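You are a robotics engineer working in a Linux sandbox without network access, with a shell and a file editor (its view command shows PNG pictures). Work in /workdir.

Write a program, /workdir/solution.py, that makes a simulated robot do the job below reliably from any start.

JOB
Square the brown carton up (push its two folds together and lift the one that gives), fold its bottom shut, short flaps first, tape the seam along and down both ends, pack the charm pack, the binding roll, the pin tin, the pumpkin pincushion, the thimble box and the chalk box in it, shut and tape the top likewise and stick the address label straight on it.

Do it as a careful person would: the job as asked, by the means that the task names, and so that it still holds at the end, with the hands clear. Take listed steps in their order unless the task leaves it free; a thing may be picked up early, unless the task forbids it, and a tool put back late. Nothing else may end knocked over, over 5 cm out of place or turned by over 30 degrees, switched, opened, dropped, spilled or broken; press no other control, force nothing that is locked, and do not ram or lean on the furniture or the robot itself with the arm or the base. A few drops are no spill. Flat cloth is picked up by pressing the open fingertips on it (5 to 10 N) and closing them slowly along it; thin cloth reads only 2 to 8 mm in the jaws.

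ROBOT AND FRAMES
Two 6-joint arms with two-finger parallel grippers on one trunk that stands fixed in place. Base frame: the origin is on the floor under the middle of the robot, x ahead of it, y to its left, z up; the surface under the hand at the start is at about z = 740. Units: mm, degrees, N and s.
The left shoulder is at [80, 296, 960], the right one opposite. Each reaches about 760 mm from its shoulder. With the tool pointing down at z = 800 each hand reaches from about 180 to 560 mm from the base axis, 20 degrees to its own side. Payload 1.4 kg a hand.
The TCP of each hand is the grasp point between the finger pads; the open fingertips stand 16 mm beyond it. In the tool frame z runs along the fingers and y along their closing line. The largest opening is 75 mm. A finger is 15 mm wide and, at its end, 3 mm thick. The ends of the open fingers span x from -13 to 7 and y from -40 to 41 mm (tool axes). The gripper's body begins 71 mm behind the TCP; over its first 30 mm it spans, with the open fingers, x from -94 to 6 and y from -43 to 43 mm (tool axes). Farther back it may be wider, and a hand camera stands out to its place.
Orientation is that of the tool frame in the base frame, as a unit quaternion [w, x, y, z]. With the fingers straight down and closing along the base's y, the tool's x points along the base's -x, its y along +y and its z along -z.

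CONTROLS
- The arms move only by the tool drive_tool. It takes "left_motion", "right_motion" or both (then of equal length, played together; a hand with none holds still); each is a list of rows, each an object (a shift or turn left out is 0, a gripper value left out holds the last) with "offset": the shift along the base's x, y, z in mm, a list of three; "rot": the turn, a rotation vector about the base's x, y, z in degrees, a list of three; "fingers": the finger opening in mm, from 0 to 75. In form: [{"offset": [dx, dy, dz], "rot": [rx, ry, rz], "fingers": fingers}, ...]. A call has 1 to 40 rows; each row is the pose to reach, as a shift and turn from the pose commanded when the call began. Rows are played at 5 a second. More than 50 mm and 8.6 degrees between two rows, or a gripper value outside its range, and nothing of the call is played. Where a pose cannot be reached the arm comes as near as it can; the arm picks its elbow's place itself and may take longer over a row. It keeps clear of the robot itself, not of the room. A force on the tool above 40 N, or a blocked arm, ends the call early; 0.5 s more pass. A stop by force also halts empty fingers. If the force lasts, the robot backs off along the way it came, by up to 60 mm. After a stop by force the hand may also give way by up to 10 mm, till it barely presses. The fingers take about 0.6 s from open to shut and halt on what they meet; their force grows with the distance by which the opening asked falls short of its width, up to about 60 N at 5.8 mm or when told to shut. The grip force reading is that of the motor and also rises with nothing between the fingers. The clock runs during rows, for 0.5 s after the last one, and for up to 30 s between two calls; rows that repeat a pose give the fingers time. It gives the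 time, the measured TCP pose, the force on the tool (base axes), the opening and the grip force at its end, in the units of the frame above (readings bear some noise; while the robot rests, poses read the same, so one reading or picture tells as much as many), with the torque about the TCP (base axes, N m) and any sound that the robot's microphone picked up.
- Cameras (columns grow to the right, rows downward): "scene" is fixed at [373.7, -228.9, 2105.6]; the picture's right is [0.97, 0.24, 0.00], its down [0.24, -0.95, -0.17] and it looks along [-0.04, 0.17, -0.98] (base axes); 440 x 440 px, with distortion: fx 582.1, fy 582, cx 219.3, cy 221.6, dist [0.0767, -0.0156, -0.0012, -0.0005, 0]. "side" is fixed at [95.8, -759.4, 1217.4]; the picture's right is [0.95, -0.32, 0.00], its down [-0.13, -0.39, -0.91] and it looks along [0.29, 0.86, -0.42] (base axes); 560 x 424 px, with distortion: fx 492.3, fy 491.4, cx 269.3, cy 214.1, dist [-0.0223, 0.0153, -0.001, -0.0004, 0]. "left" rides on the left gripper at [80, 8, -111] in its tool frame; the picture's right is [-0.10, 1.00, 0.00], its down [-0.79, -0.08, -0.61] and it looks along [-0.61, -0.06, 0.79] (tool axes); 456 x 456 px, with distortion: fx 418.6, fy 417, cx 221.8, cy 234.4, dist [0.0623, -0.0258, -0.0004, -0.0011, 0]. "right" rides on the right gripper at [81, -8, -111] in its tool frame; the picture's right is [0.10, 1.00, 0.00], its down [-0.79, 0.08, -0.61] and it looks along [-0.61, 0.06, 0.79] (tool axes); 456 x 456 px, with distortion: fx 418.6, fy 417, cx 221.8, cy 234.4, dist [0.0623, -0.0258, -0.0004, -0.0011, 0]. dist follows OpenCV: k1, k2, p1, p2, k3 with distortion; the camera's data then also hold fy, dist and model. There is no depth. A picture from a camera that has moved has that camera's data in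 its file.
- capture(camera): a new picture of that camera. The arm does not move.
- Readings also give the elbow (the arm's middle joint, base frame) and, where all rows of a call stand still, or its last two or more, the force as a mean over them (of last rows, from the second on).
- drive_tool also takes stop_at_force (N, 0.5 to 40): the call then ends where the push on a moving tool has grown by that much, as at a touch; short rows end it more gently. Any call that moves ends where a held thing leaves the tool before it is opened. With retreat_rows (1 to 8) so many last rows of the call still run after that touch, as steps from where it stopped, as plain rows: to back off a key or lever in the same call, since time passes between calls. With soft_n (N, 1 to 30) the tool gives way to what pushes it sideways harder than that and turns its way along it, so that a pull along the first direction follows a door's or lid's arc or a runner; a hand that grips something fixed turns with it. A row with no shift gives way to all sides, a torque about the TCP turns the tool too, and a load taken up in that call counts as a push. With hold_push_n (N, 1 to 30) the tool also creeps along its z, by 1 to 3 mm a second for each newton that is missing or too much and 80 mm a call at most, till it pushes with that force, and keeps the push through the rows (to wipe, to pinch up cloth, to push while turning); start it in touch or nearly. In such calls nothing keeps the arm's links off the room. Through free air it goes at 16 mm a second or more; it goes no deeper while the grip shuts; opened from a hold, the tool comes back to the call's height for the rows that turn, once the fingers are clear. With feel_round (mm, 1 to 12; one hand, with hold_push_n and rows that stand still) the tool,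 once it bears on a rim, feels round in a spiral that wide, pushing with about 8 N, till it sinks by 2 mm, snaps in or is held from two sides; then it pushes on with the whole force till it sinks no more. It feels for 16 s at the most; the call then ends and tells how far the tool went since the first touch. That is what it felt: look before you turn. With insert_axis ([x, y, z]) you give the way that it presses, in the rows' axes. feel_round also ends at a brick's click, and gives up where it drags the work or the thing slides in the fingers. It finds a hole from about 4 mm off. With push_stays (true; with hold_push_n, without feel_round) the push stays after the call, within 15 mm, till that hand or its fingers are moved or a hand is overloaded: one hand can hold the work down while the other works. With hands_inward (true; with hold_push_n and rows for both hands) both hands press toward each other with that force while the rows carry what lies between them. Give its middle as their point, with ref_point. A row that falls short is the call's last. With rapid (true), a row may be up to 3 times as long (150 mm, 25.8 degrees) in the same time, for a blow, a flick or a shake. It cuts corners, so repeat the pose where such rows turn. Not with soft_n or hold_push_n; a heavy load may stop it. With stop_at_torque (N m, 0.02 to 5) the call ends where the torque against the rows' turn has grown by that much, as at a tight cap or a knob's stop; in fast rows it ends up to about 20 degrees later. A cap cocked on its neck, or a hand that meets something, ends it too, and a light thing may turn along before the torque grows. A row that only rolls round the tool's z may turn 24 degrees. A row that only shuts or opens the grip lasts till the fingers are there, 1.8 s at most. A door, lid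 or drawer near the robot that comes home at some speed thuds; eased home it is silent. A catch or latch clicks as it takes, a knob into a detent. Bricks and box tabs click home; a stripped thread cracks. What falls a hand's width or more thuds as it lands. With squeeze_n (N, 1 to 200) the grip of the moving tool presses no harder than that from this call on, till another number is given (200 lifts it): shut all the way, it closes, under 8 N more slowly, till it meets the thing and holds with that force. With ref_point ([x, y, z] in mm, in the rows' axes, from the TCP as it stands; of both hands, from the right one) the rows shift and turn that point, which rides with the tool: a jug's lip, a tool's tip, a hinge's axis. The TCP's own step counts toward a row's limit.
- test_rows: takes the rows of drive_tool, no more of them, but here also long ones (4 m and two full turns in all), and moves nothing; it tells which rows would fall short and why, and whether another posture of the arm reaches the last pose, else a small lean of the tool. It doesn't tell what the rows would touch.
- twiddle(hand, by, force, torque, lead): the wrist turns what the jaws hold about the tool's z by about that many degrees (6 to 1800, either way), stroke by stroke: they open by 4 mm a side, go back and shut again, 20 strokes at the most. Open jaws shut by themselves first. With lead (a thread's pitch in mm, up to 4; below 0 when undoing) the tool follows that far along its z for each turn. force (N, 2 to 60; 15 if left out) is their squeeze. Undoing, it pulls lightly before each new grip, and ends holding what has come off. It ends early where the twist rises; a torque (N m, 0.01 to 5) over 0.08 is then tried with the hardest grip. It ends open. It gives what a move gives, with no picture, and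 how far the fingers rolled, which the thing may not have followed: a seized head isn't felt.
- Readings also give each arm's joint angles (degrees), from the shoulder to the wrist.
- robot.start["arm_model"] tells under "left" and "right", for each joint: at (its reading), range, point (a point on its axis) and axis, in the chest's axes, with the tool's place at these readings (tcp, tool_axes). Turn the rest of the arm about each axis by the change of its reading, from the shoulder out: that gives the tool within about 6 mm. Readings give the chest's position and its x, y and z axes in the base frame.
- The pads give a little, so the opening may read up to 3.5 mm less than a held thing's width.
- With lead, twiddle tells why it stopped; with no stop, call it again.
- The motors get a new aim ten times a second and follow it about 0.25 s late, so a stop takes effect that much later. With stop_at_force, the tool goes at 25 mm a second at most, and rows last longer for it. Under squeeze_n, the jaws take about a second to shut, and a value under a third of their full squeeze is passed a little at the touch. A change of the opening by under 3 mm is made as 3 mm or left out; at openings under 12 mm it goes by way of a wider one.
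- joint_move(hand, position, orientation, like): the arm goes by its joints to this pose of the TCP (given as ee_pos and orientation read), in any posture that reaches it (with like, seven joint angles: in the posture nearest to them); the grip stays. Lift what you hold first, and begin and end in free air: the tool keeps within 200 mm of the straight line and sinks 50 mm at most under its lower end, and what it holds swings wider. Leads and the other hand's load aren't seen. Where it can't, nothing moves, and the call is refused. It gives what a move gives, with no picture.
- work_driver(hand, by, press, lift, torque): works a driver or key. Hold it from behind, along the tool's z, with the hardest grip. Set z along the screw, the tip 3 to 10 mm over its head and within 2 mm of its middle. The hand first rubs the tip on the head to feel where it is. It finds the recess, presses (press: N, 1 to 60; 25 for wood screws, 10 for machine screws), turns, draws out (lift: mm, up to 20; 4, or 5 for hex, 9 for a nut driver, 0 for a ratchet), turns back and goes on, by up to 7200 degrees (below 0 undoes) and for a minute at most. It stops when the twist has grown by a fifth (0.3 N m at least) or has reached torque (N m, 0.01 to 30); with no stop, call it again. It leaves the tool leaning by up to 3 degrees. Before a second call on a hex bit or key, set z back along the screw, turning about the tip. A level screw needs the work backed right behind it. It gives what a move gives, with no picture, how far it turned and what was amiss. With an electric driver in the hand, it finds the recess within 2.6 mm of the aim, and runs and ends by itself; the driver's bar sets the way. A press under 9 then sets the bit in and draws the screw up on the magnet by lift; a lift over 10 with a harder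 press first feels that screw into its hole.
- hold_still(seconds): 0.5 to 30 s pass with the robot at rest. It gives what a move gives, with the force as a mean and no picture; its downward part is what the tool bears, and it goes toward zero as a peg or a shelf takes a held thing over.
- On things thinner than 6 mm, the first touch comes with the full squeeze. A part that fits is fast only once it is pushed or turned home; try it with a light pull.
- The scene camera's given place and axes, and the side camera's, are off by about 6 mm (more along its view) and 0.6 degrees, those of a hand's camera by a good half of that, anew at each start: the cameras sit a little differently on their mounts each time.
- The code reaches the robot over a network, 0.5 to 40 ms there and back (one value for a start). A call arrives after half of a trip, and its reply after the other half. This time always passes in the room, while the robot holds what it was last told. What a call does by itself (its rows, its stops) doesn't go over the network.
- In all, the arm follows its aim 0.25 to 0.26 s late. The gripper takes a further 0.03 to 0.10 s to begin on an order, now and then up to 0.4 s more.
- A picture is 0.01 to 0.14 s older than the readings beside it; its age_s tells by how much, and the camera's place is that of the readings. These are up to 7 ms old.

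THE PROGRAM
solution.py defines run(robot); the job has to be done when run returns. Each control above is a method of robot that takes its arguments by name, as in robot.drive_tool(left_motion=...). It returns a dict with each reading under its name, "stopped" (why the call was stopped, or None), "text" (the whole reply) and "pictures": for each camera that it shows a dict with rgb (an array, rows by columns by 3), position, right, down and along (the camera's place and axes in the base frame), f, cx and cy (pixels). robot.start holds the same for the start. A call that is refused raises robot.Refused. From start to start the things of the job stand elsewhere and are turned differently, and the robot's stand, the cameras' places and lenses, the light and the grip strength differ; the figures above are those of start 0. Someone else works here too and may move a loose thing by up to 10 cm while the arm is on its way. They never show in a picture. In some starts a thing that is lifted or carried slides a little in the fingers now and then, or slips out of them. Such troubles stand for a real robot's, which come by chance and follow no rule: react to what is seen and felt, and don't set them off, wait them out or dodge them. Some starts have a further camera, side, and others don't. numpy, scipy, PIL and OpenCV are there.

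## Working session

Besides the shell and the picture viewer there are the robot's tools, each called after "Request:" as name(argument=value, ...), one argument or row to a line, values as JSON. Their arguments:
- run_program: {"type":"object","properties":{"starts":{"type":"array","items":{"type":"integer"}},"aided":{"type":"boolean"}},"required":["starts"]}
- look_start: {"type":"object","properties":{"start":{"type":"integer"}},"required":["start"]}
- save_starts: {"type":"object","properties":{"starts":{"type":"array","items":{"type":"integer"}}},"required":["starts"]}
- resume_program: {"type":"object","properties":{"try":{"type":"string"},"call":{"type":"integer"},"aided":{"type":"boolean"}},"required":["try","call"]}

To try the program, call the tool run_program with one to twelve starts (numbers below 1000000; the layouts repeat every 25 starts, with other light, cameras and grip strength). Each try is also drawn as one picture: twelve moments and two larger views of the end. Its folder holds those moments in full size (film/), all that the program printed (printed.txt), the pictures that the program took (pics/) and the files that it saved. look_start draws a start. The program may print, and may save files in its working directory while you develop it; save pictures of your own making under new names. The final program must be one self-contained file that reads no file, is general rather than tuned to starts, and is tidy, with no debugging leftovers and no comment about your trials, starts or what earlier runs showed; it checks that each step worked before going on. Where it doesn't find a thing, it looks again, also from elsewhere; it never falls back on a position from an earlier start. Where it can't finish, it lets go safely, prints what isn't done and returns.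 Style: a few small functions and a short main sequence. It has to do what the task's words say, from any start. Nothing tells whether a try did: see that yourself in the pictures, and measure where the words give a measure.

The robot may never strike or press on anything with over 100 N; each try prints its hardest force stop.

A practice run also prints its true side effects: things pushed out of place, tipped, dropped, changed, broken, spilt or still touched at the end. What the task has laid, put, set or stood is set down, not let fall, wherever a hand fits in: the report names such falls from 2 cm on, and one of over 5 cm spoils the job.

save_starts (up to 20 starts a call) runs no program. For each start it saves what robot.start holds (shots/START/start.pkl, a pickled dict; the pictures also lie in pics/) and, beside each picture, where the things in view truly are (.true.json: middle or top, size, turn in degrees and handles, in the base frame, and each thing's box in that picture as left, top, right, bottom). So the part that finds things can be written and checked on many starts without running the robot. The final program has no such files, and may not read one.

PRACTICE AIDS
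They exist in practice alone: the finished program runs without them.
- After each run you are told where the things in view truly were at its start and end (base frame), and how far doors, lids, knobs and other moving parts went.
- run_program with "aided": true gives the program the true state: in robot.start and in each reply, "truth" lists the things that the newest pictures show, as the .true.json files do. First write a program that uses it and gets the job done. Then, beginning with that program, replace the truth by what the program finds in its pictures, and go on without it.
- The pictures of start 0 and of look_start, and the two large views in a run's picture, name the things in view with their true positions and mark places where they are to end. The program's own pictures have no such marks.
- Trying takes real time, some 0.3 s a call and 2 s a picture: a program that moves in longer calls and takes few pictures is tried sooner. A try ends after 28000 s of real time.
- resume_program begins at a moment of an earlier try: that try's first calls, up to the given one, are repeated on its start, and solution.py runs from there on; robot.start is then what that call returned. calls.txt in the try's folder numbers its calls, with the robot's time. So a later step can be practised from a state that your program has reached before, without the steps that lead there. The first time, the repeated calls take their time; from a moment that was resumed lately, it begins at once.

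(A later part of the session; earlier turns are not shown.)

```bash
cd /workdir && cat src/carton.py
```

```text
# ---------------------------------------------------------------- the carton

FAR, LEFT, NEAR, RIGHT = range(4)  # its walls and flaps; far and near are the long ones


@dataclasses.dataclass
class Carton:
    """The opened carton. Its rim frame lies in the end that is worked on: z out of it, x through the far wall."""
    rim: Pose
    skew: float = 0  # degrees out of square
    flaps: tuple = (0, 0, 0, 0)  # how far those at the rim are folded in
    foot: float = 0  # and those at the other end

    def but(self, **changes):
        return dataclasses.replace(self, **changes)

    def folded(self, angles):
        return self.but(flaps=[angles.get(k, angle) for k, angle in enumerate(self.flaps)])

    @property
    def height(self):
        return 104 + 68 * cos(self.foot)

    def hinge(self, k):
        """The frame on a flap's crease, with x outward."""
        s = 1 if k < 2 else -1
        if k % 2:
            return self.rim * upright((0, 102 * s, -4), 90 * k + self.skew)
        return self.rim * upright(72 * s * vec(cos(self.skew), sin(self.skew), 0), 90 * k)

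    def flap(self, k, angle):
        return self.hinge(k) * Pose(R=rotmat(-angle * Y))

    def blocks(self):
        blocks = []
        for k, angle in enumerate(self.flaps):
            hinge, wide, deep = self.hinge(k), (200, 140)[k % 2], (102, 94)[k % 2]
            blocks += [Block(hinge * Pose(-deep / 2 * Z), (4, wide + 4, deep)),
                       Block(hinge * Pose(R=rotmat(-angle * Y)) * Pose(35 * Z), (4, wide - 2, 70)),
                       Block(hinge * Pose(-deep * Z, rotmat(self.foot * Y)) * Pose(-35 * Z), (4, wide - 2, 70))]
        return blocks

    def changed(self, numbers):
        """The carton shifted and turned on the table, skewed, and with its flaps folded further."""
        x, y, yaw, skew, *folds = numbers
        middle = self.rim * (-51 * Z)
        sink = 72 * (cos(self.skew + skew) - cos(self.skew)) * self.rim.R[2, 0]
        return self.but(rim=upright(middle + (x, y, sink), yaw) * (self.rim + -middle), skew=self.skew + skew, flaps=np.add(self.flaps, folds).clip(-8, 95))

    def leaning(self, turn, lean):
        """Tool axes that lean from upright toward a heading in the rim frame."""
        return self.rim.R @ rotmat(turn * Z) @ rotmat(-lean * Y) @ DOWN


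def believe(g, carton):
    g.carton, g.things["carton"] = carton, carton.blocks()
    return carton


def track(g, *guesses, hands=SIDE, skew=4, bent=()):
    """Looks at the carton and fits each guess to the pictures, with the flaps that may be bent; gives the first unless another is clearly better."""
    believe(g, guesses[0])
    views = []
    for turn, wide, least in ((0, 40, 0.38), (45, 80, 0.3), (-45, 60, 0.25)):
        views += look(g, np.mean(solids(g.things["carton"]), (0, 1)), hands, turn, 450)
        hidden, fits = solids(g.blocks("carton")), []
        for carton in guesses:
            for spread, grain in (((wide, wide, wide / 3, skew, 0, 0, 0, 0), 3), ((5, 5, 3, skew / 2, *10 * np.isin(range(4), bent)), 0.8)):
                numbers, contrast = fit(views, card, lambda n: solids(carton.changed(n).blocks()), np.zeros(8), spread, hidden, grain)
                carton = carton.changed(numbers)
            fits.append((contrast - 0.012 * len(fits), carton))
        contrast, carton = max(fits, key=lambda pair: pair[0])
        state(g, "track %s skew %.0f flaps %s %s" % (DEV.off(carton), carton.skew, np.round(carton.flaps), ["%.2f" % f[0] for f in fits]))
        if contrast > least:
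            return believe(g, carton)
    raise Failed("the carton is not to be seen")


def tube(flat, angle):
    """The carton that lies where the flat one did, with its short walls raised by an angle."""
    return Carton(flat * Pose((-51, 70 - 72 * cos(angle), 2 + 72 * sin(angle)), rotmat(-90 * Y)), angle - 90)


def work_spot(g):
    """The place on the table where both hands can best work on the carton, with its seam toward the left shoulder."""
    fixed = clearance(g, g.blocks("carton", "gun", *GOODS), brink=44)
    handy = 3 * np.minimum(fixed, 138) + 1.5 * np.minimum(clearance(g, g.things["gun"], brink=200), 135) - away((446, -190))
    place = GRID.reshape(-1, 3)[handy.argmax()]
    return upright(place, heading(shoulder("left") - place) - 94)


def work_space(g):
    """The room that the carton takes as it is stood up and turned over."""
    return [Block(g.spot * Pose(40 * Z), (220, 235, 80))]


# ---------------------------------------------------------------- squaring up

def at_folds(flat, x, lift=0, height=6):
    """The hands at the two folds of the flat carton, the right one on its arc as that fold rises by an angle."""
    left = tip(vec(x, 173, 3.5), rotmat(-39 * X) @ DOWN)
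    radius = np.interp(lift, (30, 60), (140, 132))
    right = tip(vec(x, -36 - radius * cos(lift), height + 1.5 + radius * sin(lift)), axes(vec(0, 0.15, -1), Y))
    return dict(left=flat * left, right=flat * right)


def astride(flat, angle):
    """The right hand with its fingers 50 mm apart, one on either side of the raised fold."""
    lean = min(30, 87 - angle / 2)
    slope = min(90 - angle, lean)
    fold = vec(0, -30 - 144 * cos(angle), 5 + 144 * sin(angle))
    return flat * tip(fold + 25 * vec(0, cos(lean) + 2 * sin(lean) * sin(slope) / cos(slope), -sin(lean)), rotmat(lean * X) @ rotmat(-28 * Y) @ DOWN)


def swept(flat, there):
    """The room that the flat carton takes as it slides to another place and is folded over to the left there."""
    slide = [block for share in (1, 0.6, 0.3) for block in bulk("carton", flat.toward(there, share)) if there is not flat]
    return [Block(there * Pose(172 * Y, rotmat(27 * X)) * Pose((0, 70, 40)), (242, 140, 80)), *slide]


def plan_squaring(g, flat):
    """Where the flat carton is to lie, and where along its folds the hands are to push."""
    fixed = g.blocks("carton", *GOODS)
    crowding = min(0, apart(g.things["carton"], fixed) - 8)

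    def slack(there, x):
        yield ((there * (70 * Y))[0] - 335) / 5
        yield 50 * on_table(g, there * vec((-60, -170, 0), (-60, 185, 0))) - 30
        for lift in (0, 90):
            yield from (room(g.arms[hand], pose + there.R @ (0, 8 * SIDE[hand], 2), 10, fixed) for hand, pose in at_folds(there, x, lift).items())
        wedge, *slide = swept(flat, there)
        yield from (apart([block], fixed) - crowding for block in slide)
        yield apart(g.things["label"], [wedge]) + 5

    def rate(option):
        cost, there, x = option
        yield 12 - cost / 50
        yield from (spare * (2.5 if there is flat else 1) for spare in slack(there, x))
        yield 12 - cost / 50 - len(in_way(g, swept(flat, there)))

    places = [placed(numbers) for numbers in itertools.product(range(340, 521, 15), range(-330, -59, 10), range(-8, 21, 4))]
    moves = [(0, flat)] + [(50 + np.dot(flat.gap(there), (0.4, 1.5)), there) for there in places]
    options = sorted(((cost + abs(x), there, x) for cost, there in moves for x in (0, -30)), key=lambda option: option[0])
    (_, there, x), rating = best(options, rate)
    log("squaring", np.round(there.p - flat.p)[:2], there.gap(flat)[1], x, rating)
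    check(rating > -3, "there is no room to square the carton up")
    return there, x


def still_there(g, flat):
    """Makes sure, with the hands over it, that the flat carton has not been moved."""
    shift, contrast = fit([View(g, name) for name in ("scene", *SIDE)], card, lambda n: flat * (FLAT(n) - TABLE * Z), np.zeros(3), (15, 15, 5), solids(g.blocks("carton")), 1.5)
    log("still", shift, "%.2f" % contrast)
    check(norm(shift) < 14 and contrast > 0.12, "the carton has been moved")


def drag(g, flat, there, force=8):
    """Slides the flat carton along the table under the open fingertips of both hands."""
    def pull(way):
        return force * (0.45 * unit(way[-1].p - way[-2].p) - Z)

    def rate(arm, option):
        number, way = option
        yield 15 - number / 12
        yield from (room(arm, pose, 50, *surroundings) for pose in (way[0] + 40 * Z, *way, way[-1] + 40 * Z))
        yield off_body(arm, arm.command(way[-1], pull(way))) + 2

    ways = {}
    for hand, s in SIDE.items():
        surroundings = g.blocks("carton"), g.things["carton"], partner(g, hand)
        tracks = [[flat.toward(there, share) * vec(x, s * y, 11 - s) for share in np.linspace(0, 1, 6)] for y in (110, 70) for x in (-30, -70, 20)]
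        options = [[tip(p, attitudes(hand, p, [lean], [turn], [turn])[0]) for p in track]
                   for lean in (15, 25, 0, 35, 45) for turn in (0, 30, -30) for track in tracks]
        (number, ways[hand]), rating = best(enumerate(options), functools.partial(rate, g.arms[hand]))
        log("drag", number, rating)
        check(rating > -3, f"the {hand} hand has no room to slide the carton")
        travel(g, hand, ways[hand][0] + 40 * Z, 50)
    still_there(g, flat)
    g.move(speed=80, **{hand: way[0] for hand, way in ways.items()})
    g.move(push=dict.fromkeys(SIDE, -force * Z), **{hand: way[0] for hand, way in ways.items()})
    g.move(speed=40, push={hand: pull(way) for hand, way in ways.items()}, **ways)
    state(g, "dragged")
    g.move(speed=80, **{hand: [g.arms[hand].pose, way[-1] + 40 * Z] for hand, way in ways.items()})
    g.left.idle = g.right.idle = True


def raise_fold(g, flat, x, height):
    """Pushes the two folds together and lifts the right one; the left hand stays at its fold."""
    across = flat.R[:, 1]
    start = at_folds(flat, x, 0, height)
    for hand, s in SIDE.items():
        travel(g, hand, start[hand] + 8 * s * across + 70 * Z, 20 * (hand == "right"))
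    still_there(g, flat)
    g.move(speed=80, **{hand: start[hand] + 8 * s * across + 8 * Z for hand, s in SIDE.items()})
    push = dict(left=-2 * Z, right=g.right.lag * Z / g.right.give(Z))
    g.move(speed=30, push=push, **{hand: [start[hand] + 8 * s * across, start[hand]] for hand, s in SIDE.items()})
    state(g, "at folds")
    g.move(push=dict(left=-18 * across - 5.5 * Z, right=18 * across), **start)
    state(g, "pushed", True)
    g.move(speed=30, push=dict(right=18 * across), right=at_folds(flat, x, 12)["right"])
    state(g, "lifted")
    for angles, force in (((20, 30), 6), ((45, 60, 75, 90), 2), ((70, 50), 0.5)):
        g.move(speed=50, push=dict(left=-force * across - 4 * Z, right=force * across),
               left=start["left"], right=[at_folds(flat, x, angle)["right"] for angle in angles])
        state(g, "a%d" % angles[-1])
    g.move(speed=80, right=[g.right.goal + -45 * across, g.right.goal + (60 * Z - 60 * across)])


def open_flat(g):
    """Opens the flat carton part of the way."""
    heights, g.carton, g.spot = itertools.cycle((6, 4, 8, 2)), None, work_spot(g)
    for _ in range(9):
        flat = locate(g, "carton")
        there, x = plan_squaring(g, flat)
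        if make_room(g, swept(flat, there) + work_space(g)):
            continue
        if there is not flat:
            drag(g, flat, there)
            note(g, "carton", there)
            continue
        raise_fold(g, flat, x, next(heights))
        if track(g, tube(flat, 45), tube(flat, 4), hands=["right"], skew=10).skew > -70:
            return
        g.move(left=g.left.goal + 80 * Z)
    raise Failed("the carton does not open")


def square_up(g):
    """Holds the raised fold so far past upright that the carton springs back to square."""
    carton = g.carton
    flat = carton.rim * tube(Pose(), carton.skew + 90).rim.inv()
    first, across = carton.skew + 90, flat.R[:, 1]
    travel(g, "right", astride(flat, first) * Pose(-50 * Z) + -12 * across, 50)
    g.move(speed=60, right=astride(flat, first) + -12 * across)
    g.play(dict(right=[(astride(flat, angle), 2.5 * across - np.interp(angle, (70, 100), (0, 6)) * Z) for angle in np.linspace(first, 100, 12)]))
    g.move(push=dict(right=across - 8 * Z), right=astride(flat, 100), left=g.left.goal)
    state(g, "astride", True)
    g.move(left=[g.left.goal + (15 * across + 30 * Z), g.left.goal + (110 * across + 130 * Z)])
    park(g, "left")
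    g.move(speed=60, push=dict(right=-4 * Z), right=[astride(flat, angle) for angle in (115, 130, 139)])
    g.wait(12)
    state(g, "over", True)
    g.move(speed=60, right=[astride(flat, 120), astride(flat, 100) + 40 * Z, astride(flat, 90) + 80 * Z])
    check(abs(track(g, tube(flat, 88), skew=10).skew) < 6, "the carton does not stay square")


# ---------------------------------------------------------------- folding the flaps

def pinching(carton, k, along, R):
    """The grasp of a flap, in its own frame, by a hand that has these axes while the flap is upright."""
    return carton.flap(k, 0).inv() * tip(carton.flap(k, 0) * vec(0, along, 46), R)


def take_flap(g, hand, k, along, R):
    """Grips a flap, to work on it at its crease; gives the hand's pose for any angle of it."""
    carton, arm = g.carton, g.arms[hand]
    grasp = pinching(carton, k, along, R)
    pose = carton.flap(k, carton.flaps[k]) * grasp
    travel(g, hand, pose + 42 * carton.flap(k, carton.flaps[k]).R[:, 2], 45)
    g.move(speed=80, **{hand: pose})
    g.grip(rows=4, squeeze=35, **{hand: 0})
    check(1 < arm.width < 6, "the flap is not in the fingers")
    arm.point = grasp.inv() * (along * Y)
    return lambda angle: carton.flap(k, angle) * grasp


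def leave_flap(g, hand):
    arm = g.arms[hand]
    g.move(**{hand: arm.pose})
    g.grip(**{hand: 28})
    arm.point = FINGERTIPS
    g.move(speed=80, **{hand: arm.goal * Pose(-55 * Z)})


def bring_back(g):
    """Slides the standing carton back to the work spot by a long flap, if it has strayed; gives the carton."""
    carton = g.carton
    there = carton.but(rim=g.spot + carton.height * Z)
    if np.all(carton.rim.gap(there.rim) < vec(22, 5)) or min(carton.flaps[::2]) > 65:
        return carton

    def rate(option):
        hand, k, along, R = option
        for each in (carton, there):
            pose = each.flap(k, each.flaps[k]) * pinching(carton, k, along, R)
            yield room(g.arms[hand], pose, 45, g.blocks("carton"), np.delete(each.blocks(), 3 * k + 1).tolist())

    options = [(hand, k, s * along * (1 - k), carton.leaning(-90 * s, lean)) for hand, s in SIDE.items() for k in (FAR, NEAR)
               for along, lean in ((0, 0), (30, 20), (45, 35), (82, 66))]
    (hand, k, *hold), rating = best(options, rate)
    log("bring back", *carton.rim.gap(there.rim), hand, k, hold[0], rating)
    check(rating > -3, "no hand can fetch the carton back")
    held = take_flap(g, hand, k, *hold)
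    g.move(speed=50, **{hand: there.rim * carton.rim.inv() * held(carton.flaps[k]) + 2 * Z})
    leave_flap(g, hand)
    return track(g, there)


def fold_short_flap(g, k):
    """Bends a short flap in by the right hand's grip, then pushes it past level with the upper finger till its crease has set."""
    carton, s = bring_back(g), 2 - k
    if carton.flaps[k] > 60:
        return
    held = take_flap(g, "right", k, 20 * s, carton.leaning(carton.skew, 20))

    def pressing(angle):
        R = held(np.interp(angle, (52, 75, 126), (52, 40, 14))).R
        return tip(carton.flap(k, angle) * vec(2, 20 * s, 47), R) * Pose(-16 * s * Y)

    g.move(spin=25, push=dict(right=-3 * Z), right=[held(angle) for angle in np.linspace(carton.flaps[k], 52, 4)])
    believe(g, carton.folded({k: 25}))
    g.right.point = FINGERTIPS + 16 * s * Y
    g.move(push=dict(right=-7 * Z), right=held(52))
    state(g, "bent", True)
    g.move(push=dict(right=-7 * Z), fingers=dict(right=32), right=pressing(55))
    state(g, "opened", True)
    for angle in (70, 85, 100, 112, 123):
        g.lead("right", [pressing(angle)], [-unit(carton.flap(k, angle).R[:, 0] + 2 * Z)])
        state(g, "crease %d %.0f" % (angle, norm(g.right.push)), True)
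    g.wait(12)
    state(g, "set", True)
    g.move(speed=60, right=[pressing(112), pressing(85), pressing(85) + 75 * Z])
    g.right.point = FINGERTIPS
    check(track(g, carton.folded({k: 72}), carton.folded({k: 10})).flaps[k] > 60, "the short flap does not stay folded")


def bridge(g):
    """Holds both short flaps down under the backs of the right fingers; gives the pose from which the hand came."""
    carton, keel = g.carton, vec(-52, 0, -13)
    above, *pressing = (Pose(carton.rim * vec(-4, 0, height), rotmat(-15 * carton.rim.R[:, 1]) @ carton.leaning(-90, lean)) * Pose(-keel)
                        for height, lean in ((80, -24), (25, -35), (10, -35), (-4, -35)))
    travel(g, "right", above, 0)
    g.right.point = keel
    g.lead("right", pressing, near=3)
    state(g, "bridge %.0f" % norm(g.right.push), True)
    return above


def fold_long_flap(g, k):
    """Bends a long flap in by the left hand's grip, over the short ones, and holds it till its crease has set."""
    carton = bring_back(g)
    above = bridge(g) if max(carton.flaps[::2]) < 25 else None
    held = take_flap(g, "left", k, 82 * (1 - k), carton.leaning(-90, 72 if k == FAR else 66))

    def wrist_up(angle):
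        """The hand on the flap, with its wrist raised where it would otherwise be aimed at the robot's body."""
        poses = [tip(held(angle) * FINGERTIPS, rotmat(rise * carton.rim.R[:, 0]) @ held(angle).R) for rise in range(0, 19, 3)]
        return max(poses, key=lambda pose: min(4, g.left.margin(pose), off_body(g.left, g.left.command(pose, -8 * Z))))

    g.move(spin=25, push=dict(left=-8 * Z), left=[held(angle) for angle in np.linspace(carton.flaps[k], 38, 3)])
    believe(g, carton.folded({k: 20}))
    state(g, "half", True)
    check(g.left.width < 9, "the long flap jams on the short ones")
    if above:
        g.move(speed=80, right=above)
        g.right.point, g.right.idle = FINGERTIPS, True
    g.move(spin=25, push=dict(left=-8 * Z), left=[wrist_up(53), wrist_up(66), wrist_up(79)])
    state(g, "bent w%d" % g.left.width, True)
    g.wait(15)
    g.move(push=dict(left=-3 * Z), left=[wrist_up(62), held(45)])
    leave_flap(g, "left")
    check(track(g, carton.folded({k: 43}), bent=[k]).flaps[k] > 30, "the long flap does not stay folded")


# ---------------------------------------------------------------- standing up and turning over

def lay_down(g):
    """Clamps the taped carton between the open left fingers and the right fingertips, and turns it onto its far wall."""
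    carton = g.carton
    ground = carton.rim + -carton.height * Z
    hubs = [ground * Pose((a / 8, 0, 118 * cos(a) + 74 * sin(a) + 4 * sin(2 * a)), rotmat(a * Y)) for a in range(0, 91, 15)]
    turning = [carton.but(rim=hub * Pose(54 * Z)).blocks() for hub in hubs]
    choices = dict(left=[rotmat(spin * Y) @ axes(-Y, -Z) @ rotmat(pitch * Y) for spin in range(-30, 31, 10) for pitch in range(-30, 31, 10)],
                   right=[ground.R.T @ R for R in attitudes("right", hubs[0].p, range(32, 91, 8), range(0, 121, 8), range(-105, 106, 15))])

    def way(hand, R):
        s, frames = SIDE[hand], hubs if hand == "left" else [Pose(hub.p, ground.R) for hub in hubs]
        return [frames[0] * tip(135 * s * Y, R), *(frame * tip(106 * s * Y, R) for frame in frames), frames[-1] * tip(135 * s * Y, R)]

    def rate(hand, R):
        yield -SIDE[hand] * R[1, 2] * (20 if sticks(R, SIDE[hand] * Y) else 12)
        for pose, blocks in zip(way(hand, R)[::-1], [turning[-1], *turning[::-1], turning[0]]):
            yield room(g.arms[hand], pose, 75 * (hand == "left"), g.blocks("carton"), blocks)

    ways = {}
    for hand in SIDE:
        R, rating = best(choices[hand], functools.partial(rate, hand))
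        log("flank", R[:, 2] * 10, sticks(R, SIDE[hand] * Y), rating)
        check(rating > -3, "there is no room beside the carton")
        ways[hand] = way(hand, R)
        travel(g, hand, ways[hand][0], 75 * (hand == "left"))
    push = {hand: -12 * s * ground.R[:, 1] for hand, s in SIDE.items()}
    g.move(speed=40, **{hand: poses[1] for hand, poses in ways.items()})
    g.move(push=push, **{hand: poses[1] for hand, poses in ways.items()})
    state(g, "clamp", True)
    g.move(speed=40, spin=20, push=push, **{hand: poses[2:5] for hand, poses in ways.items()})
    state(g, "rolling", True)
    g.move(speed=40, spin=20, push=push, **{hand: poses[5:-1] for hand, poses in ways.items()})
    state(g, "rolled", True)
    g.move(speed=60, **{hand: poses[-2:] for hand, poses in ways.items()})
    lying = Carton(hubs[-1] * Pose(-50 * Z, rotmat(180 * Y)), foot=90)
    check(track(g, lying, carton, skew=0).foot, "the carton has not rolled over")


def stand_up(g):
    """Raises the lying carton by its upper flap and stands it on the work spot."""
    carton, spot = g.carton, g.spot
    body = Pose((74, 0, carton.height))
    start, end = carton.rim * (Pose(R=rotmat(-90 * Y)) * body).inv(), spot * Pose(-74 * X)

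    def way(pitch, slant, camera):
        R = axes(vec(0, sin(slant), -cos(slant)), camera * vec(0, cos(slant), sin(slant)))

        def hold(ground, tilt, deep=28, ahead=0, below=25):
            """The hand on the flap of the tilted carton, by how deep in and how far below it the lower finger is."""
            edge = ground * Pose(R=rotmat((tilt - 90) * Y)) * body * Pose((72, 0, 70))
            return edge * Pose((-below, 0, -deep), rotmat(ahead * Y)) * tip(25 * X, R)

        return [hold(start, 0, -30, pitch, 12), hold(start, 0, 13, pitch, 16), hold(start, pitch / 2, 21, pitch / 2, 2), hold(start, pitch),
                *(hold(start.toward(end, s) + 32 * Z, pitch + (72 - pitch) * s) for s in (0, 0.33, 0.67, 1)), hold(end + Z, 72),
                hold(end, 90, 30, -18, 29), hold(end, 90, -15, -18, 29)]

    def rate(option):
        hand, pitch, slant, camera = option
        yield 20 - abs(slant) / 8 - (pitch - 30) / 2
        for k, pose in enumerate(way(pitch, slant, camera)):
            yield room(g.arms[hand], pose, 50, g.blocks("carton"), carton.blocks()[3:] if k < 2 else ())

    (hand, *choice), rating = best(itertools.product(SIDE, (30, 40, 50), range(-70, 71, 10), (1, -1)), rate)
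    poses = way(*choice)
    log("stand", hand[0], *choice, rating)
    check(rating > 0, "no hand can raise the carton")
    park(g, OTHER[hand])
    travel(g, hand, poses[0], 50)
    g.move(speed=60, **{hand: poses[1:4]})
    g.grip(rows=4, squeeze=30, **{hand: 0})
    state(g, "gripped", True)
    check(g.arms[hand].width > 1, "the flap is not in the fingers")
    g.move(speed=80, **{hand: poses[4:9]})
    g.grip(**{hand: 35})
    g.move(speed=60, **{hand: poses[9:]})
    check(track(g, carton.but(rim=spot + carton.height * Z), carton).rim.R[2, 2] > 0.9, "the carton does not stand")
```

```bash
cd /workdir && cat src/sight.py src/things.py
```

```text
# ---------------------------------------------------------------- pictures

def disc(radius):
    return cv2.getStructuringElement(cv2.MORPH_ELLIPSE, (2 * radius + 1,) * 2)


class View:
    """A picture, with where its camera and the arms stood."""

    def __init__(self, g, name):
        if name in SIDE:
            g.wait(0.5)
        picture = g.robot.capture(camera=name)["pictures"][name]
        self.name, self.rgb = name, np.asarray(picture["rgb"], np.uint8)
        self.lens = np.array([[picture["f"], 0, picture["cx"]], [0, picture.get("fy", picture["f"]), picture["cy"]], [0, 0, 1]])
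        self.dist = np.array(picture.get("dist", np.zeros(5)), float)
        axes_given = Rotation.from_matrix(np.column_stack([picture[k] for k in ("right", "down", "along")]))
        self.mount = (g.arms[name].read.inv() if name in SIDE else Pose()) * Pose(picture["position"], axes_given.as_matrix())
        self.stood = {hand: (arm.q, arm.width) for hand, arm in g.arms.items()}
        self.place(g)
        self.mask(g)

    def place(self, g):
        """Puts the camera where it truly is."""
        arm = g.arms.get(self.name)
        carrier, errors = (arm.true(self.stood[arm.name][0]), arm.errors[9:]) if arm else (Pose(), g.errors)
        self.pose = carrier * Pose(self.mount.p + errors[:3], rotmat(errors[3:]) @ self.mount.R)

    def mask(self, g):
        """Marks the pixels that the robot leaves in sight and that have the table behind them."""
        free = np.ones(self.rgb.shape[:2], np.uint8)
        if g.table is not None:
            rays = (self.rays(np.dstack(np.indices(free.shape)[::-1])) @ self.pose.R.T).reshape(*free.shape, 3)
            ground = self.pose.p + rays * (TABLE - self.pose.p[2]) / np.minimum(rays[..., 2:], -0.01)
            free = cv2.remap(cv2.erode(g.table, disc(3)), np.float32((ground - GRID[0, 0])[..., 1::-1] / 4), None, cv2.INTER_NEAREST)
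        for hand, (q, width) in self.stood.items():
            points, radii = arm_balls(g.arms[hand], g.arms[hand].true(q), width)
            for pixel, radius, depth in zip(self.pixels(points), radii, (points - self.pose.p) @ self.pose.R[:, 2]):
                if depth > radius + 25:
                    spare = 4 if hand == self.name else 15
                    cv2.circle(free, pixel.astype(int), int(self.lens[0, 0] * (radius + spare) / depth), 0, -1)
        self.free = free > 0
        if self.name in SIDE:
            self.free[int(0.84 * len(free)):] = False

    def pixels(self, points):
        p = (np.asarray(points, float) - self.pose.p) @ self.pose.R
        xy = np.clip(p[..., :2] / np.maximum(p[..., 2:], 1), -20, 20)
        r = np.minimum((xy * xy).sum(-1, keepdims=True), 1)
        k1, k2, p1, p2, k3 = self.dist
        xy = xy * (1 + r * (k1 + r * (k2 + r * k3)) + 2 * xy @ vec([p2], [p1])) + r * vec(p2, p1)
        return xy * self.lens.diagonal()[:2] + self.lens[:2, 2]

    def rays(self, pixels):
        """Directions through pixels, in the camera's axes."""
        xy = cv2.undistortPoints(np.asarray(pixels, float).reshape(-1, 1, 2), self.lens, self.dist).reshape(-1, 2)
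        rays = np.column_stack([xy, np.ones(len(xy))])
        return rays / np.linalg.norm(rays, axis=1, keepdims=True)

    def colours(self):
        """For each pixel the logarithms of red and of blue over green, and of brightness, less those of the table."""
        light = np.log(cv2.GaussianBlur(self.rgb.astype(np.float32), (0, 0), 0.6) + 2)
        colours = np.dstack([light[..., ::2] - light[..., 1:2], light[..., 1]])
        table = vec(-0.13, -0.34, 4.6)
        green = colours[(np.abs(colours - table) < (0.1, 0.15, 0.9)).all(2)]
        return colours - np.float32(np.median(green, 0) if len(green) > 2000 else table)

    def outline(self, solids, spare=0):
        """The pixels that convex solids cover, and so many more round them."""
        covered = np.zeros(self.free.shape, np.uint8)
        for solid in solids:
            cv2.fillConvexPoly(covered, cv2.convexHull(np.int32(self.pixels(solid) * 16)), 1, shift=4)
        return cv2.dilate(covered, disc(spare)) > 0

    def sample(self, image, points):
        """What an image laid over this picture holds at a grid of points."""
        return cv2.remap(image.astype(np.float32), self.pixels(points).astype(np.float32), None, cv2.INTER_LINEAR)

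    def shows(self, points, hidden, spare=1):
        """Which of a grid of points are in sight past the robot and some solids."""
        return self.sample(self.free & ~self.outline(hidden, spare), points)


def look(g, point, hands=SIDE, turn=0, distance=380):
    """Pictures of a point from above and from the hands, each from its own side or from so many degrees further round."""
    views = []
    for hand in [hand for hand in hands if norm(point - shoulder(hand)) < 820]:
        arm, surroundings = g.arms[hand], (g.blocks(), (), partner(g, hand))
        lens, sight = vec(80, 0, -111), vec(-sin(30), 0, cos(30))
        wanted = rotmat((heading(point - shoulder(hand)) + turn - 12 * SIDE[hand]) * Z) @ vec(cos(48), 0, -sin(48))

        def rate(pose):
            nearer = distance - norm(pose * lens - point)
            yield 25 - 16 * norm(pose.R @ sight - wanted) - nearer / 15 - norm(joints(hand, pose)[0] - arm.motors) / 40
            yield room(arm, pose, 75, *surroundings)

        options = [Pose(point - R @ (far * sight + lens), R) for far in range(distance, 280, -50) for R in attitudes(hand, point, range(20, 96, 15))]
        travel(g, hand, best(options, rate)[0], None if len(arm.held) else 75)
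        views.append(View(g, hand))
        arm.idle = True
    views.insert(0, View(g, "scene"))
    notice_moves(g, views)
    return views


def like(sample, tolerances):
    """A tone: it rates colours from 1 near a sample down to -1 beyond the tolerances."""
    return lambda colours: np.clip(2.5 * (1 - np.linalg.norm((colours - np.float32(sample)) / np.float32(tolerances), axis=2)), -1, 1)


GRID = np.dstack([*np.mgrid[100:1000:4.0, -900:500:4.0], np.full((225, 350), TABLE)])  # the table's plane


def spot(views, tone, shape, height, yaws, hidden=(), within=True):
    """Where on the table a shape stands out best in a tone, as x, y and yaw, and how well, up to 1."""
    total, count = -0.3, 0.3
    for view in views:
        shown = view.shows(GRID + height * Z, hidden)
        total, count = total + shown * tone(view.sample(view.colours, GRID + height * Z)), count + shown
    ratings = []
    for yaw in yaws:
        stamp = np.zeros((111, 111), np.float32)
        for solid in shape((0, 0, yaw)):
            cv2.fillConvexPoly(stamp, cv2.convexHull(np.int32(solid[:, 1::-1] / 4 + 55.5)), 1)
        ring = cv2.dilate(stamp, disc(4)) - cv2.dilate(stamp, disc(1))
        ratings.append(np.where(within, cv2.filter2D(total / count, -1, stamp / stamp.sum() - ring / ring.sum()) / 2, -1))
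    k, i, j = np.unravel_index(np.argmax(ratings), np.shape(ratings))
    return vec(*GRID[i, j, :2], yaws[k]), ratings[k][i, j]


class Pane:
    """The part of a picture round some solids, as a tone at an even scale."""

    def __init__(self, view, tone, solids, hidden, margin, grain):
        points = np.concatenate(solids)
        size = max(100, (points.mean(0) - view.pose.p) @ view.pose.R[:, 2]) / view.lens[0, 0]
        pixels, end = view.pixels(points), np.array(view.free.shape[::-1])
        self.low = np.clip(pixels.min(0) - margin / size, 0, end - 4).astype(int)
        high = np.clip(pixels.max(0) + margin / size, self.low + 4, end).astype(int)
        self.view, self.zoom = view, size / grain
        tones = (tone(view.colours) * (view.free & ~view.outline(hidden, 1)))[self.low[1]:high[1], self.low[0]:high[0]]
        self.tones = cv2.resize(np.float32(tones), None, fx=self.zoom, fy=self.zoom)

    def cover(self, solids):
        covered = np.zeros(self.tones.shape, np.uint8)
        for corners in np.int32(((self.view.pixels(solids) - self.low + 0.5) * self.zoom - 0.5) * 16):
            cv2.fillConvexPoly(covered, cv2.convexHull(corners), 1, shift=4)
        return covered

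    def score(self, solids):
        covered = self.cover(solids)
        return cv2.mean(self.tones, covered)[0] * cv2.countNonZero(covered)

    def sides(self, solids):
        """The sum and the count of the tones seen just inside an outline, and of those just outside it."""
        covered = self.cover(solids)
        bands = [self.tones[band] for band in (covered > cv2.erode(covered, disc(5)), covered < cv2.dilate(covered, disc(5)))]
        return np.array([(band.sum(), np.count_nonzero(band)) for band in bands])


def fit(views, tone, shape, start, spread, hidden=(), grain=1.0):
    """The numbers near start with which a shape's outline best covers a tone, and its contrast there, up to 1."""
    start, spread = np.array(start, float), np.array(spread, float)
    panes = [Pane(view, tone, shape(start), hidden, 25 + 3 * spread[0], grain) for view in views]
    panes = sorted(panes, key=lambda pane: -pane.sides(shape(start))[1, 1] / max(pane.zoom, 1))[:4]
    rng, middle, scatter = np.random.default_rng(0), np.zeros(len(start)), np.eye(len(start))
    for _ in range(10 + 3 * np.count_nonzero(spread)):
        steps = rng.multivariate_normal(0 * middle, scatter, 24)
        scores = [sum(pane.score(solids) for pane in panes) - 5 * x @ x for x in middle + steps for solids in [shape(start + x * spread)]]
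        steps = steps[np.argsort(scores)[-6:]]
        middle, scatter = middle + steps.mean(0), 0.6 * scatter + 0.4 * steps.T @ steps / 6
    numbers = start + middle * spread
    sums, counts = sum(pane.sides(shape(numbers)) for pane in panes).T
    return numbers, sums / (counts + 50) @ (0.5, -0.5)


# ---------------------------------------------------------------- calibration

SURVEY = {
    "left": ((-25, 0, 135, 70, 40, 5), (10, 30, 85, 80, 35, 25), (30, -25, 150, 10, 75, 95), (20, 10, 80, 65, 80, 80),
             (40, -20, 105, 75, 100, 25), (25, 5, 130, -15, 90, -100), (45, -10, 150, -10, 125, -95), (25, 30, 60, 80, 95, -90)),
    "right": ((0, 30, 95, 75, 40, 40), (-25, -5, 135, 35, 35, 65), (10, -15, 125, 30, 100, 95), (50, -25, 110, 75, 95, 60),
              (30, 20, 115, 15, 145, -80), (20, 0, 145, -20, 130, -95), (30, -20, 130, 30, 85, -80), (-20, 25, 60, 70, 75, -100))}


def features(view):
    """Rays to the distinct spots of a picture, and their descriptors."""
    grey = cv2.cvtColor(view.rgb, cv2.COLOR_RGB2GRAY)
    sift = cv2.SIFT_create(contrastThreshold=0.012 * grey.mean() / 100)
    spots, codes = sift.detectAndCompute(grey, view.free.astype(np.uint8))
    if len(spots) < 3:
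        return np.tile(Z, (3, 1)), np.zeros((3, 128))
    return view.rays(np.array([s.pt for s in spots]) - 0.25), np.sqrt(codes / codes.sum(1, keepdims=True))


def matches(views):
    """For each spot seen in two pictures, the numbers of both and its ray in each."""
    found = []
    for (i, (rays, codes)), (j, (others, theirs)) in itertools.combinations(enumerate(map(features, views)), 2):
        apart = cdist(codes, theirs)
        nearest, (first, second) = apart.argmin(1), np.sort(apart, 1)[:, :2].T
        good = np.flatnonzero((first < np.minimum(0.75 * second, 0.5)) & (apart.argmin(0)[nearest] == np.arange(len(codes))))
        found += [((i, j), (rays[k], others[nearest[k]])) for k in good if len(good) >= 4]
    if len(found) < 50:
        raise Failed("the cameras show too little to calibrate the arms")
    return [np.array(column) for column in zip(*found)]


def calibrate(g, views, pairs, touches=()):
    """Finds the errors of arms and cameras that make matching rays meet and put the touches on the table."""
    numbers, rays = pairs
    spread = np.array(([0.7] * 3 + [3] * 3 + [15] * 3 + [3] * 3 + [0.3] * 3) * 2 + [6] * 3 + [0.5] * 3)

    def misses(errors):
        g.left.errors, g.right.errors, g.errors = np.split(errors, [15, 30])
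        for view in views:
            view.place(g)
        p, R = (np.array(a)[numbers] for a in zip(*((v.pose.p, v.pose.R) for v in views)))
        d = np.einsum("nkij,nkj->nki", R, rays)
        normals = np.cross(p[:, 1:] - p[:, :1], d)
        heights = [lowest(arm.true(q), 0) - TABLE for arm, q in touches]
        return np.append(420 * (normals[:, 0] * d[:, 1]).sum(1) / np.linalg.norm(normals, axis=(1, 2)), heights)

    errors = np.concatenate([g.left.errors, g.right.errors, g.errors])
    for scale in (2, 1, 1) if touches else (40, 40, 20, 20, 10, 10, 5, 5, 3, 2, 2, 1, 1):
        miss = misses(errors)
        slopes = np.column_stack([(misses(errors + step) - miss) / 0.01 for step in 0.01 * np.eye(36)])
        weights = np.where(np.arange(len(miss)) < len(rays), (scale + miss ** 2 / scale) ** -2, 1)
        errors = errors - np.linalg.solve(slopes.T * weights @ slopes + np.diag(spread ** -2), slopes.T * weights @ miss + errors / spread ** 2)
    agreeing = (np.abs(misses(errors)) < 1).sum()
    for view in views:
        view.mask(g)
    for arm in g.arms.values():
        arm.goal = arm.true(joints(arm.name, arm.aim)[0])
    return agreeing


def survey(g):
    """Pictures from above and from many postures of both arms."""
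    g.play({hand: [(arm.pose + 40 * Z, 0 * Z), (PARK[hand], 0 * Z)] for hand, arm in g.arms.items()}, dict(left=75, right=75))
    views = [View(g, "scene")]
    for postures in zip(*SURVEY.values()):
        g.play({hand: [(forward(hand, q)[0], 0 * Z)] for hand, q in zip(SURVEY, postures)})
        views += [View(g, hand) for hand in SIDE]
    return views


# ---------------------------------------------------------------- the things on the table

RED = like((1.1, 0.1, 0), (0.62, 0.3, 9))
SLATE = like((0.11, 0.3, -0.8), (0.13, 0.22, 1.0))
WHITE = like((0.17, 0.17, 0.65), (0.17, 0.25, 0.7))
PALETTE = dict(table=(0, 0.02, -0.1), teal=(-0.36, 0.06, -0.1), green=(0, -0.45, -0.3), grey=(0.12, 0.23, -0.1),
               white=(0.19, 0.13, 0.5), tan=(0.28, -0.14, 0), purple=(0.46, 0.58, -0.8), pink=(0.5, 0.11, 0),
               orange=(0.66, -0.46, -0.2), red=(1.15, 0.14, -0.9))
REACH = np.any([np.linalg.norm((GRID - shoulder(hand))[..., :2], axis=2) < 800 for hand in SIDE], axis=0)
ROUND = np.array([(cos(a), sin(a), z) for z in (-1, 1) for a in range(0, 360, 30)])
SQUARE = np.tile(CUBE, (3, 1))
PLUMP = np.array([(r * cos(a), r * sin(a), z) for r, z in ((0.65, -1), (1, -0.5), (1, 0.25), (0.6, 0.85)) for a in range(0, 360, 30)])
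GOODS = {  # form, size, and the percentages of its colours
    "pumpkin pincushion": (PLUMP, (51, 51, 32), dict(orange=92, green=4, tan=4)),
    "chalk box": (CUBE, (66, 42, 20), dict(white=54, pink=23, red=23)),
    "thimble box": (CUBE, (36, 36, 32), dict(purple=40, white=38, grey=14, table=8)),
    "binding roll": (ROUND, (52, 52, 38), dict(green=44, tan=40, table=13, white=3)),
    "charm pack": (CUBE, (55, 55, 24), dict(tan=48, grey=31, white=21)),
    "pin tin": (ROUND, (50, 50, 21), dict(white=48, table=21, grey=19, teal=12))}


def placed(numbers):
    """The frame on the table at an x, a y and a yaw."""
    return upright((*numbers[:2], TABLE), numbers[2])


def part(form, centre, size):
    return form * np.array(size) / 2 + centre


def rigid(*parts):
    """The shape of a thing that is made of these convex parts."""
    return lambda numbers: placed(numbers) * np.array(parts)


FLAT = rigid(part(CUBE, (0, 70, 3), (242, 200, 6)), part(CUBE, (0, -70, 10), (242, 200, 5)), part(CUBE, (0, 0, 4), (234, 338, 6)))
GUN = rigid(part(SQUARE, (-90.5, -17, 29), (127, 22, 30)), part(ROUND, (34, 10, 54), (72, 72, 2)))
LABEL = rigid(part(CUBE, (0, 0, 75), (90, 56, 0.4)))
BULK = dict(  # the centres and sizes of the blocks that each thing fills
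    carton=[((0, 0, 6), (242, 340, 12))],
    gun=[((-90, -17, 29), (128, 24, 30)), ((34, 10, 29), (108, 80, 58)), ((34, 10, 29), (80, 108, 58)), ((117, -22, 28), (76, 82, 56))],
    label=[((37.5, 0, 38), (118, 120, 76)), ((0, 0, 75), (90, 56, 2))],
    **{name: [(size[2] / 2 * Z, size)] for name, (_, size, _) in GOODS.items()})


def bulk(name, frame):
    return [Block(frame * Pose(centre), size) for centre, size in BULK[name]]


def note(g, name, frame):
    g.frames[name], g.things[name] = frame, bulk(name, frame)
    return frame


def solids(blocks):
    return [block.corners for block in blocks]


def filled(colours):
    """The tone of anything but bare table, with each edge halfway up its blur."""
    apart = np.linalg.norm((colours - np.float32((0, 0.01, -0.1))) / np.float32((0.085, 0.16, 1.6)), axis=2)
    tones = np.clip(2.5 * (apart / np.maximum(1, 0.42 * cv2.dilate(apart, disc(3))) - 1), -1, 1)
    return cv2.morphologyEx(tones, cv2.MORPH_CLOSE, disc(2))


def card(colours):
    """The tone of brown card, from its dark inside to its grey sheen."""
    warmth = colours[..., 0] + 0.45 * colours[..., 1]
    return np.min([3 - np.abs(warmth - 0.32) / 0.06, 2.6 - 20 * colours[..., 1] - 5 * colours[..., 2].clip(0.2, None) + 1], axis=0).clip(-1, 1)


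def likeness(views, mix, height, radius, hidden):
    """For each place on the table, how well the colours round it match a mix, up to 1."""
    shares = 1e-3
    for view in views:
        colours = view.sample(view.colours, GRID + height * Z).reshape(-1, 3)
        nearest = cdist(colours, list(PALETTE.values()), "sqeuclidean", w=(1, 1, 0.02)).argmin(1).reshape(GRID.shape[:2])
        shares = shares + np.eye(len(PALETTE))[nearest] * view.shows(GRID + height * Z, hidden)[..., None]
    shares = np.abs(cv2.filter2D(shares, -1, disc(radius // 4)))
    return np.sqrt(shares / shares.sum(2, keepdims=True)) @ np.sqrt([mix.get(colour, 0) / 100 for colour in PALETTE])


def map_table(g, views):
    """Notes where the table is, and as clutter whatever else stands on it; what is large and white is a leaning board."""
    bare, white, seen = False, False, False
    for view in views:
        bare |= view.sample(view.free & (filled(view.colours) < 0), GRID) > 0.5
        white |= view.sample(view.free & (WHITE(view.colours) > 0), GRID) > 0.5
        seen |= view.shows(GRID, solids(g.blocks("clutter") + BODY[2:3]), 4) > 0.99
    wide = cv2.morphologyEx(np.uint8(bare), cv2.MORPH_OPEN, disc(2))
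    _, numbers, stats, _ = cv2.connectedComponentsWithStats(wide)
    g.table = cv2.fillConvexPoly(0 * wide, cv2.convexHull(cv2.findNonZero(wide * (stats[numbers, 4] > 500))), 1)
    lumps = cv2.morphologyEx((seen & ~bare) * cv2.erode(g.table, disc(2)), cv2.MORPH_OPEN, disc(2))
    _, numbers, stats, _ = cv2.connectedComponentsWithStats(lumps)
    boards = lumps * (np.bincount(numbers.ravel(), white.ravel()) > 500 + 0.5 * stats[:, 4])[numbers]
    heights = np.where(boards, np.minimum(np.cumsum(boards, 0) // 8 + 1, 5) * 56, 40 * lumps)
    g.things["clutter"] = []
    for height in np.unique(heights)[1:]:
        level = cv2.morphologyEx(np.uint8(heights == height), cv2.MORPH_OPEN, disc(2))
        for contour in cv2.findContours(level, cv2.RETR_EXTERNAL, cv2.CHAIN_APPROX_SIMPLE)[0]:
            centre, size, yaw = cv2.minAreaRect(np.float32(GRID[contour[..., 1], contour[..., 0], :2]))
            g.things["clutter"].append(Block(placed((*centre, yaw)) + height / 2 * Z, (*size, height)))


def find(g, views, name, tone, shape, height, yaws, within=True):
    """The x, y and yaw of a thing, or None if the pictures do not show it."""
    hidden = solids(g.blocks(name, "clutter"))
    numbers, rating = spot(views, tone, shape, height, yaws, hidden, g.table & REACH & within)
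    for spread, grain in ((10, 1.2), (4, 0.6)):
        numbers, contrast = fit(views, tone, shape, numbers, spread * vec(1, 1, 1.5 * (len(yaws) > 1)), hidden, grain)
    log(name, numbers, "%.2f %.2f" % (rating, contrast))
    return numbers if rating > 0.2 and contrast > 0.15 else None


def find_flat(g, views):
    """The frame of the flat carton, with y toward the fold where its short panel lies on top."""
    numbers = find(g, views, "carton", card, FLAT, 8, range(-90, 90, 6))
    if numbers is not None:
        slots = placed(numbers) * np.array([[(x, y + d, 10) for x in (-105, -85, -65, 65, 85, 105) for y in (30, -30)] for d in range(-7, 8)])
        darkness = 0
        for view in views:
            light = view.sample(view.colours[..., 2], slots)
            darkness += (np.median(light, 0) - light.min(0)) * (view.shows(slots, ()).min(0) > 0.99)
        return note(g, "carton", placed(numbers + 180 * Z * darkness.reshape(-1, 2).sum(0).argmax()))


def find_gun(g, views):
    """The frame of the tape gun, with x from its handle to its roller."""
    numbers = find(g, views, "gun", RED, GUN, 48, range(0, 360, 8))
    if numbers is not None:
        return note(g, "gun", placed(numbers))


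def find_label(g, views):
    """The frame under the label, with x from its free end onto the feeder."""
    likely = likeness(views, dict(grey=50, white=50), 75, 50, solids(g.blocks("label", "clutter"))) > 0.75
    numbers = find(g, views, "label", WHITE, LABEL, 75, range(0, 180, 8), likely)
    if numbers is not None:
        ends = placed(numbers) * np.array([[(x, y, 75) for x in (70, -70)] for y in range(-50, 51, 10)])
        slate = sum(view.sample(SLATE(view.colours) * view.free, ends).sum(0) for view in views)
        return note(g, "label", placed(numbers + 180 * Z * slate.argmax()))


def find_good(g, views, name):
    """The frame under one of the goods."""
    form, size, mix = GOODS[name]
    likely = likeness(views, mix, 16, 26, solids(g.blocks(*GOODS, "clutter"))) * (g.table & REACH)
    yaws = range(0, 180, 10) if form is CUBE else (0,)
    numbers = find(g, views, name, filled, rigid(part(form, size[2] / 2 * Z, size)), size[2] / 2, yaws, likely > max(0.85, likely.max() - 0.03))
    if numbers is not None:
        return note(g, name, placed(numbers))


FINDERS = dict(carton=find_flat, gun=find_gun, label=find_label, **{name: functools.partial(find_good, name=name) for name in GOODS})


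def take_stock(g, views):
    """Notes the frames of all things, with None for those that the pictures do not show."""
    map_table(g, views)
    g.frames = {name: finder(g, views) for name, finder in FINDERS.items()}
    map_table(g, views)


def locate(g, name):
    """Looks for a thing where it was last seen, then from other sides and all over the table; gives its frame."""
    brink = GRID[g.table > 0][:, 0].min()
    last = np.mean(solids(g.things[name]), (0, 1)) if name in g.things else vec(brink + 200, 0, TABLE)
    nearer, views = min(SIDE, key=lambda hand: norm(last - shoulder(hand))), []
    for point, turn in [(last, 0), (last, 40), *((vec(brink + 200, y, TABLE), 0) for y in (200, -100, -450))]:
        views += look(g, point, SIDE if views or name == "carton" else [nearer], turn)
        frame = FINDERS[name](g, views)
        if frame is not None:
            return frame
    raise Failed(f"the {name} is not to be seen")


def notice_moves(g, views):
    """Finds the loose things anew where the pictures show bare table in their place."""
    for name in ("gun", "label", *GOODS):
        if name in g.things and g.frames[name] and not packed(g, name):
            block, hidden = g.things[name][0], solids(g.blocks(name, "clutter"))
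            points = block.pose * (0.5 * ROUND * block.half)[None]
            if sum((view.shows(points, hidden) * view.sample(filled(view.colours), points)).mean() for view in views) < -0.3:
                log("MOVED", name)
                g.frames[name] = FINDERS[name](g, views)


def on_table(g, points):
    i, j = np.int32((points - GRID[0, 0])[:, :2].T / 4 + 0.5)
    return g.table[i.clip(0, len(GRID) - 1), j.clip(0, GRID.shape[1] - 1)].all()


def clearance(g, blocks, brink=0):
    """For each place, the mm to the nearest block, or to so far beyond the table's edge."""
    free = cv2.dilate(g.table, disc(brink // 4))
    for solid in solids(blocks):
        cv2.fillConvexPoly(free, cv2.convexHull(np.int32((solid - GRID[0, 0])[:, 1::-1] / 4 + 0.5)), 0)
    return 4 * cv2.distanceTransform(free, cv2.DIST_L2, 5)


def away(point):
    """For each place, the mm along the table to a point."""
    return np.linalg.norm(GRID[..., :2] - point[:2], axis=2)


def touch_table(g, hand):
    """Sets a hand's fingertips on a free place of the table; gives the arm and its joint angles there."""
    arm = g.arms[hand]
    handy = np.minimum(clearance(g, g.blocks()), 60) - np.abs(away(shoulder(hand)) - 390) / 6 - np.abs(GRID[..., 1]) / 20
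    place = GRID.reshape(-1, 3)[handy.argmax()]
    pose, _ = best((tip(place, R) for R in attitudes(hand, place, (10, 25, 40))), lambda p: [room(arm, p, 0, g.blocks())])
    travel(g, hand, pose + 60 * Z, 0)
    g.move(**{hand: pose + 20 * Z})
    hanging = arm.lag[2]
    for depth in range(-10, 40, 5):
        g.move(speed=25, **{hand: pose + -depth * Z})
        if arm.lag[2] < hanging - 12:
            touch = arm, arm.q
            g.move(**{hand: pose + 100 * Z})
            travel(g, hand, PARK[hand], 75)
            return touch
    raise Failed(f"the {hand} hand does not feel the table")


def get_ready(g):
    """Calibrates the arms and the cameras, and finds the things."""
    views = survey(g)
    pairs = matches(views)
    calibrate(g, views, pairs)
    take_stock(g, views)
    g.play({hand: [(PARK[hand], 0 * Z)] for hand in SIDE})
    calibrate(g, views, pairs, [touch_table(g, hand) for hand in SIDE])
    take_stock(g, views)
```

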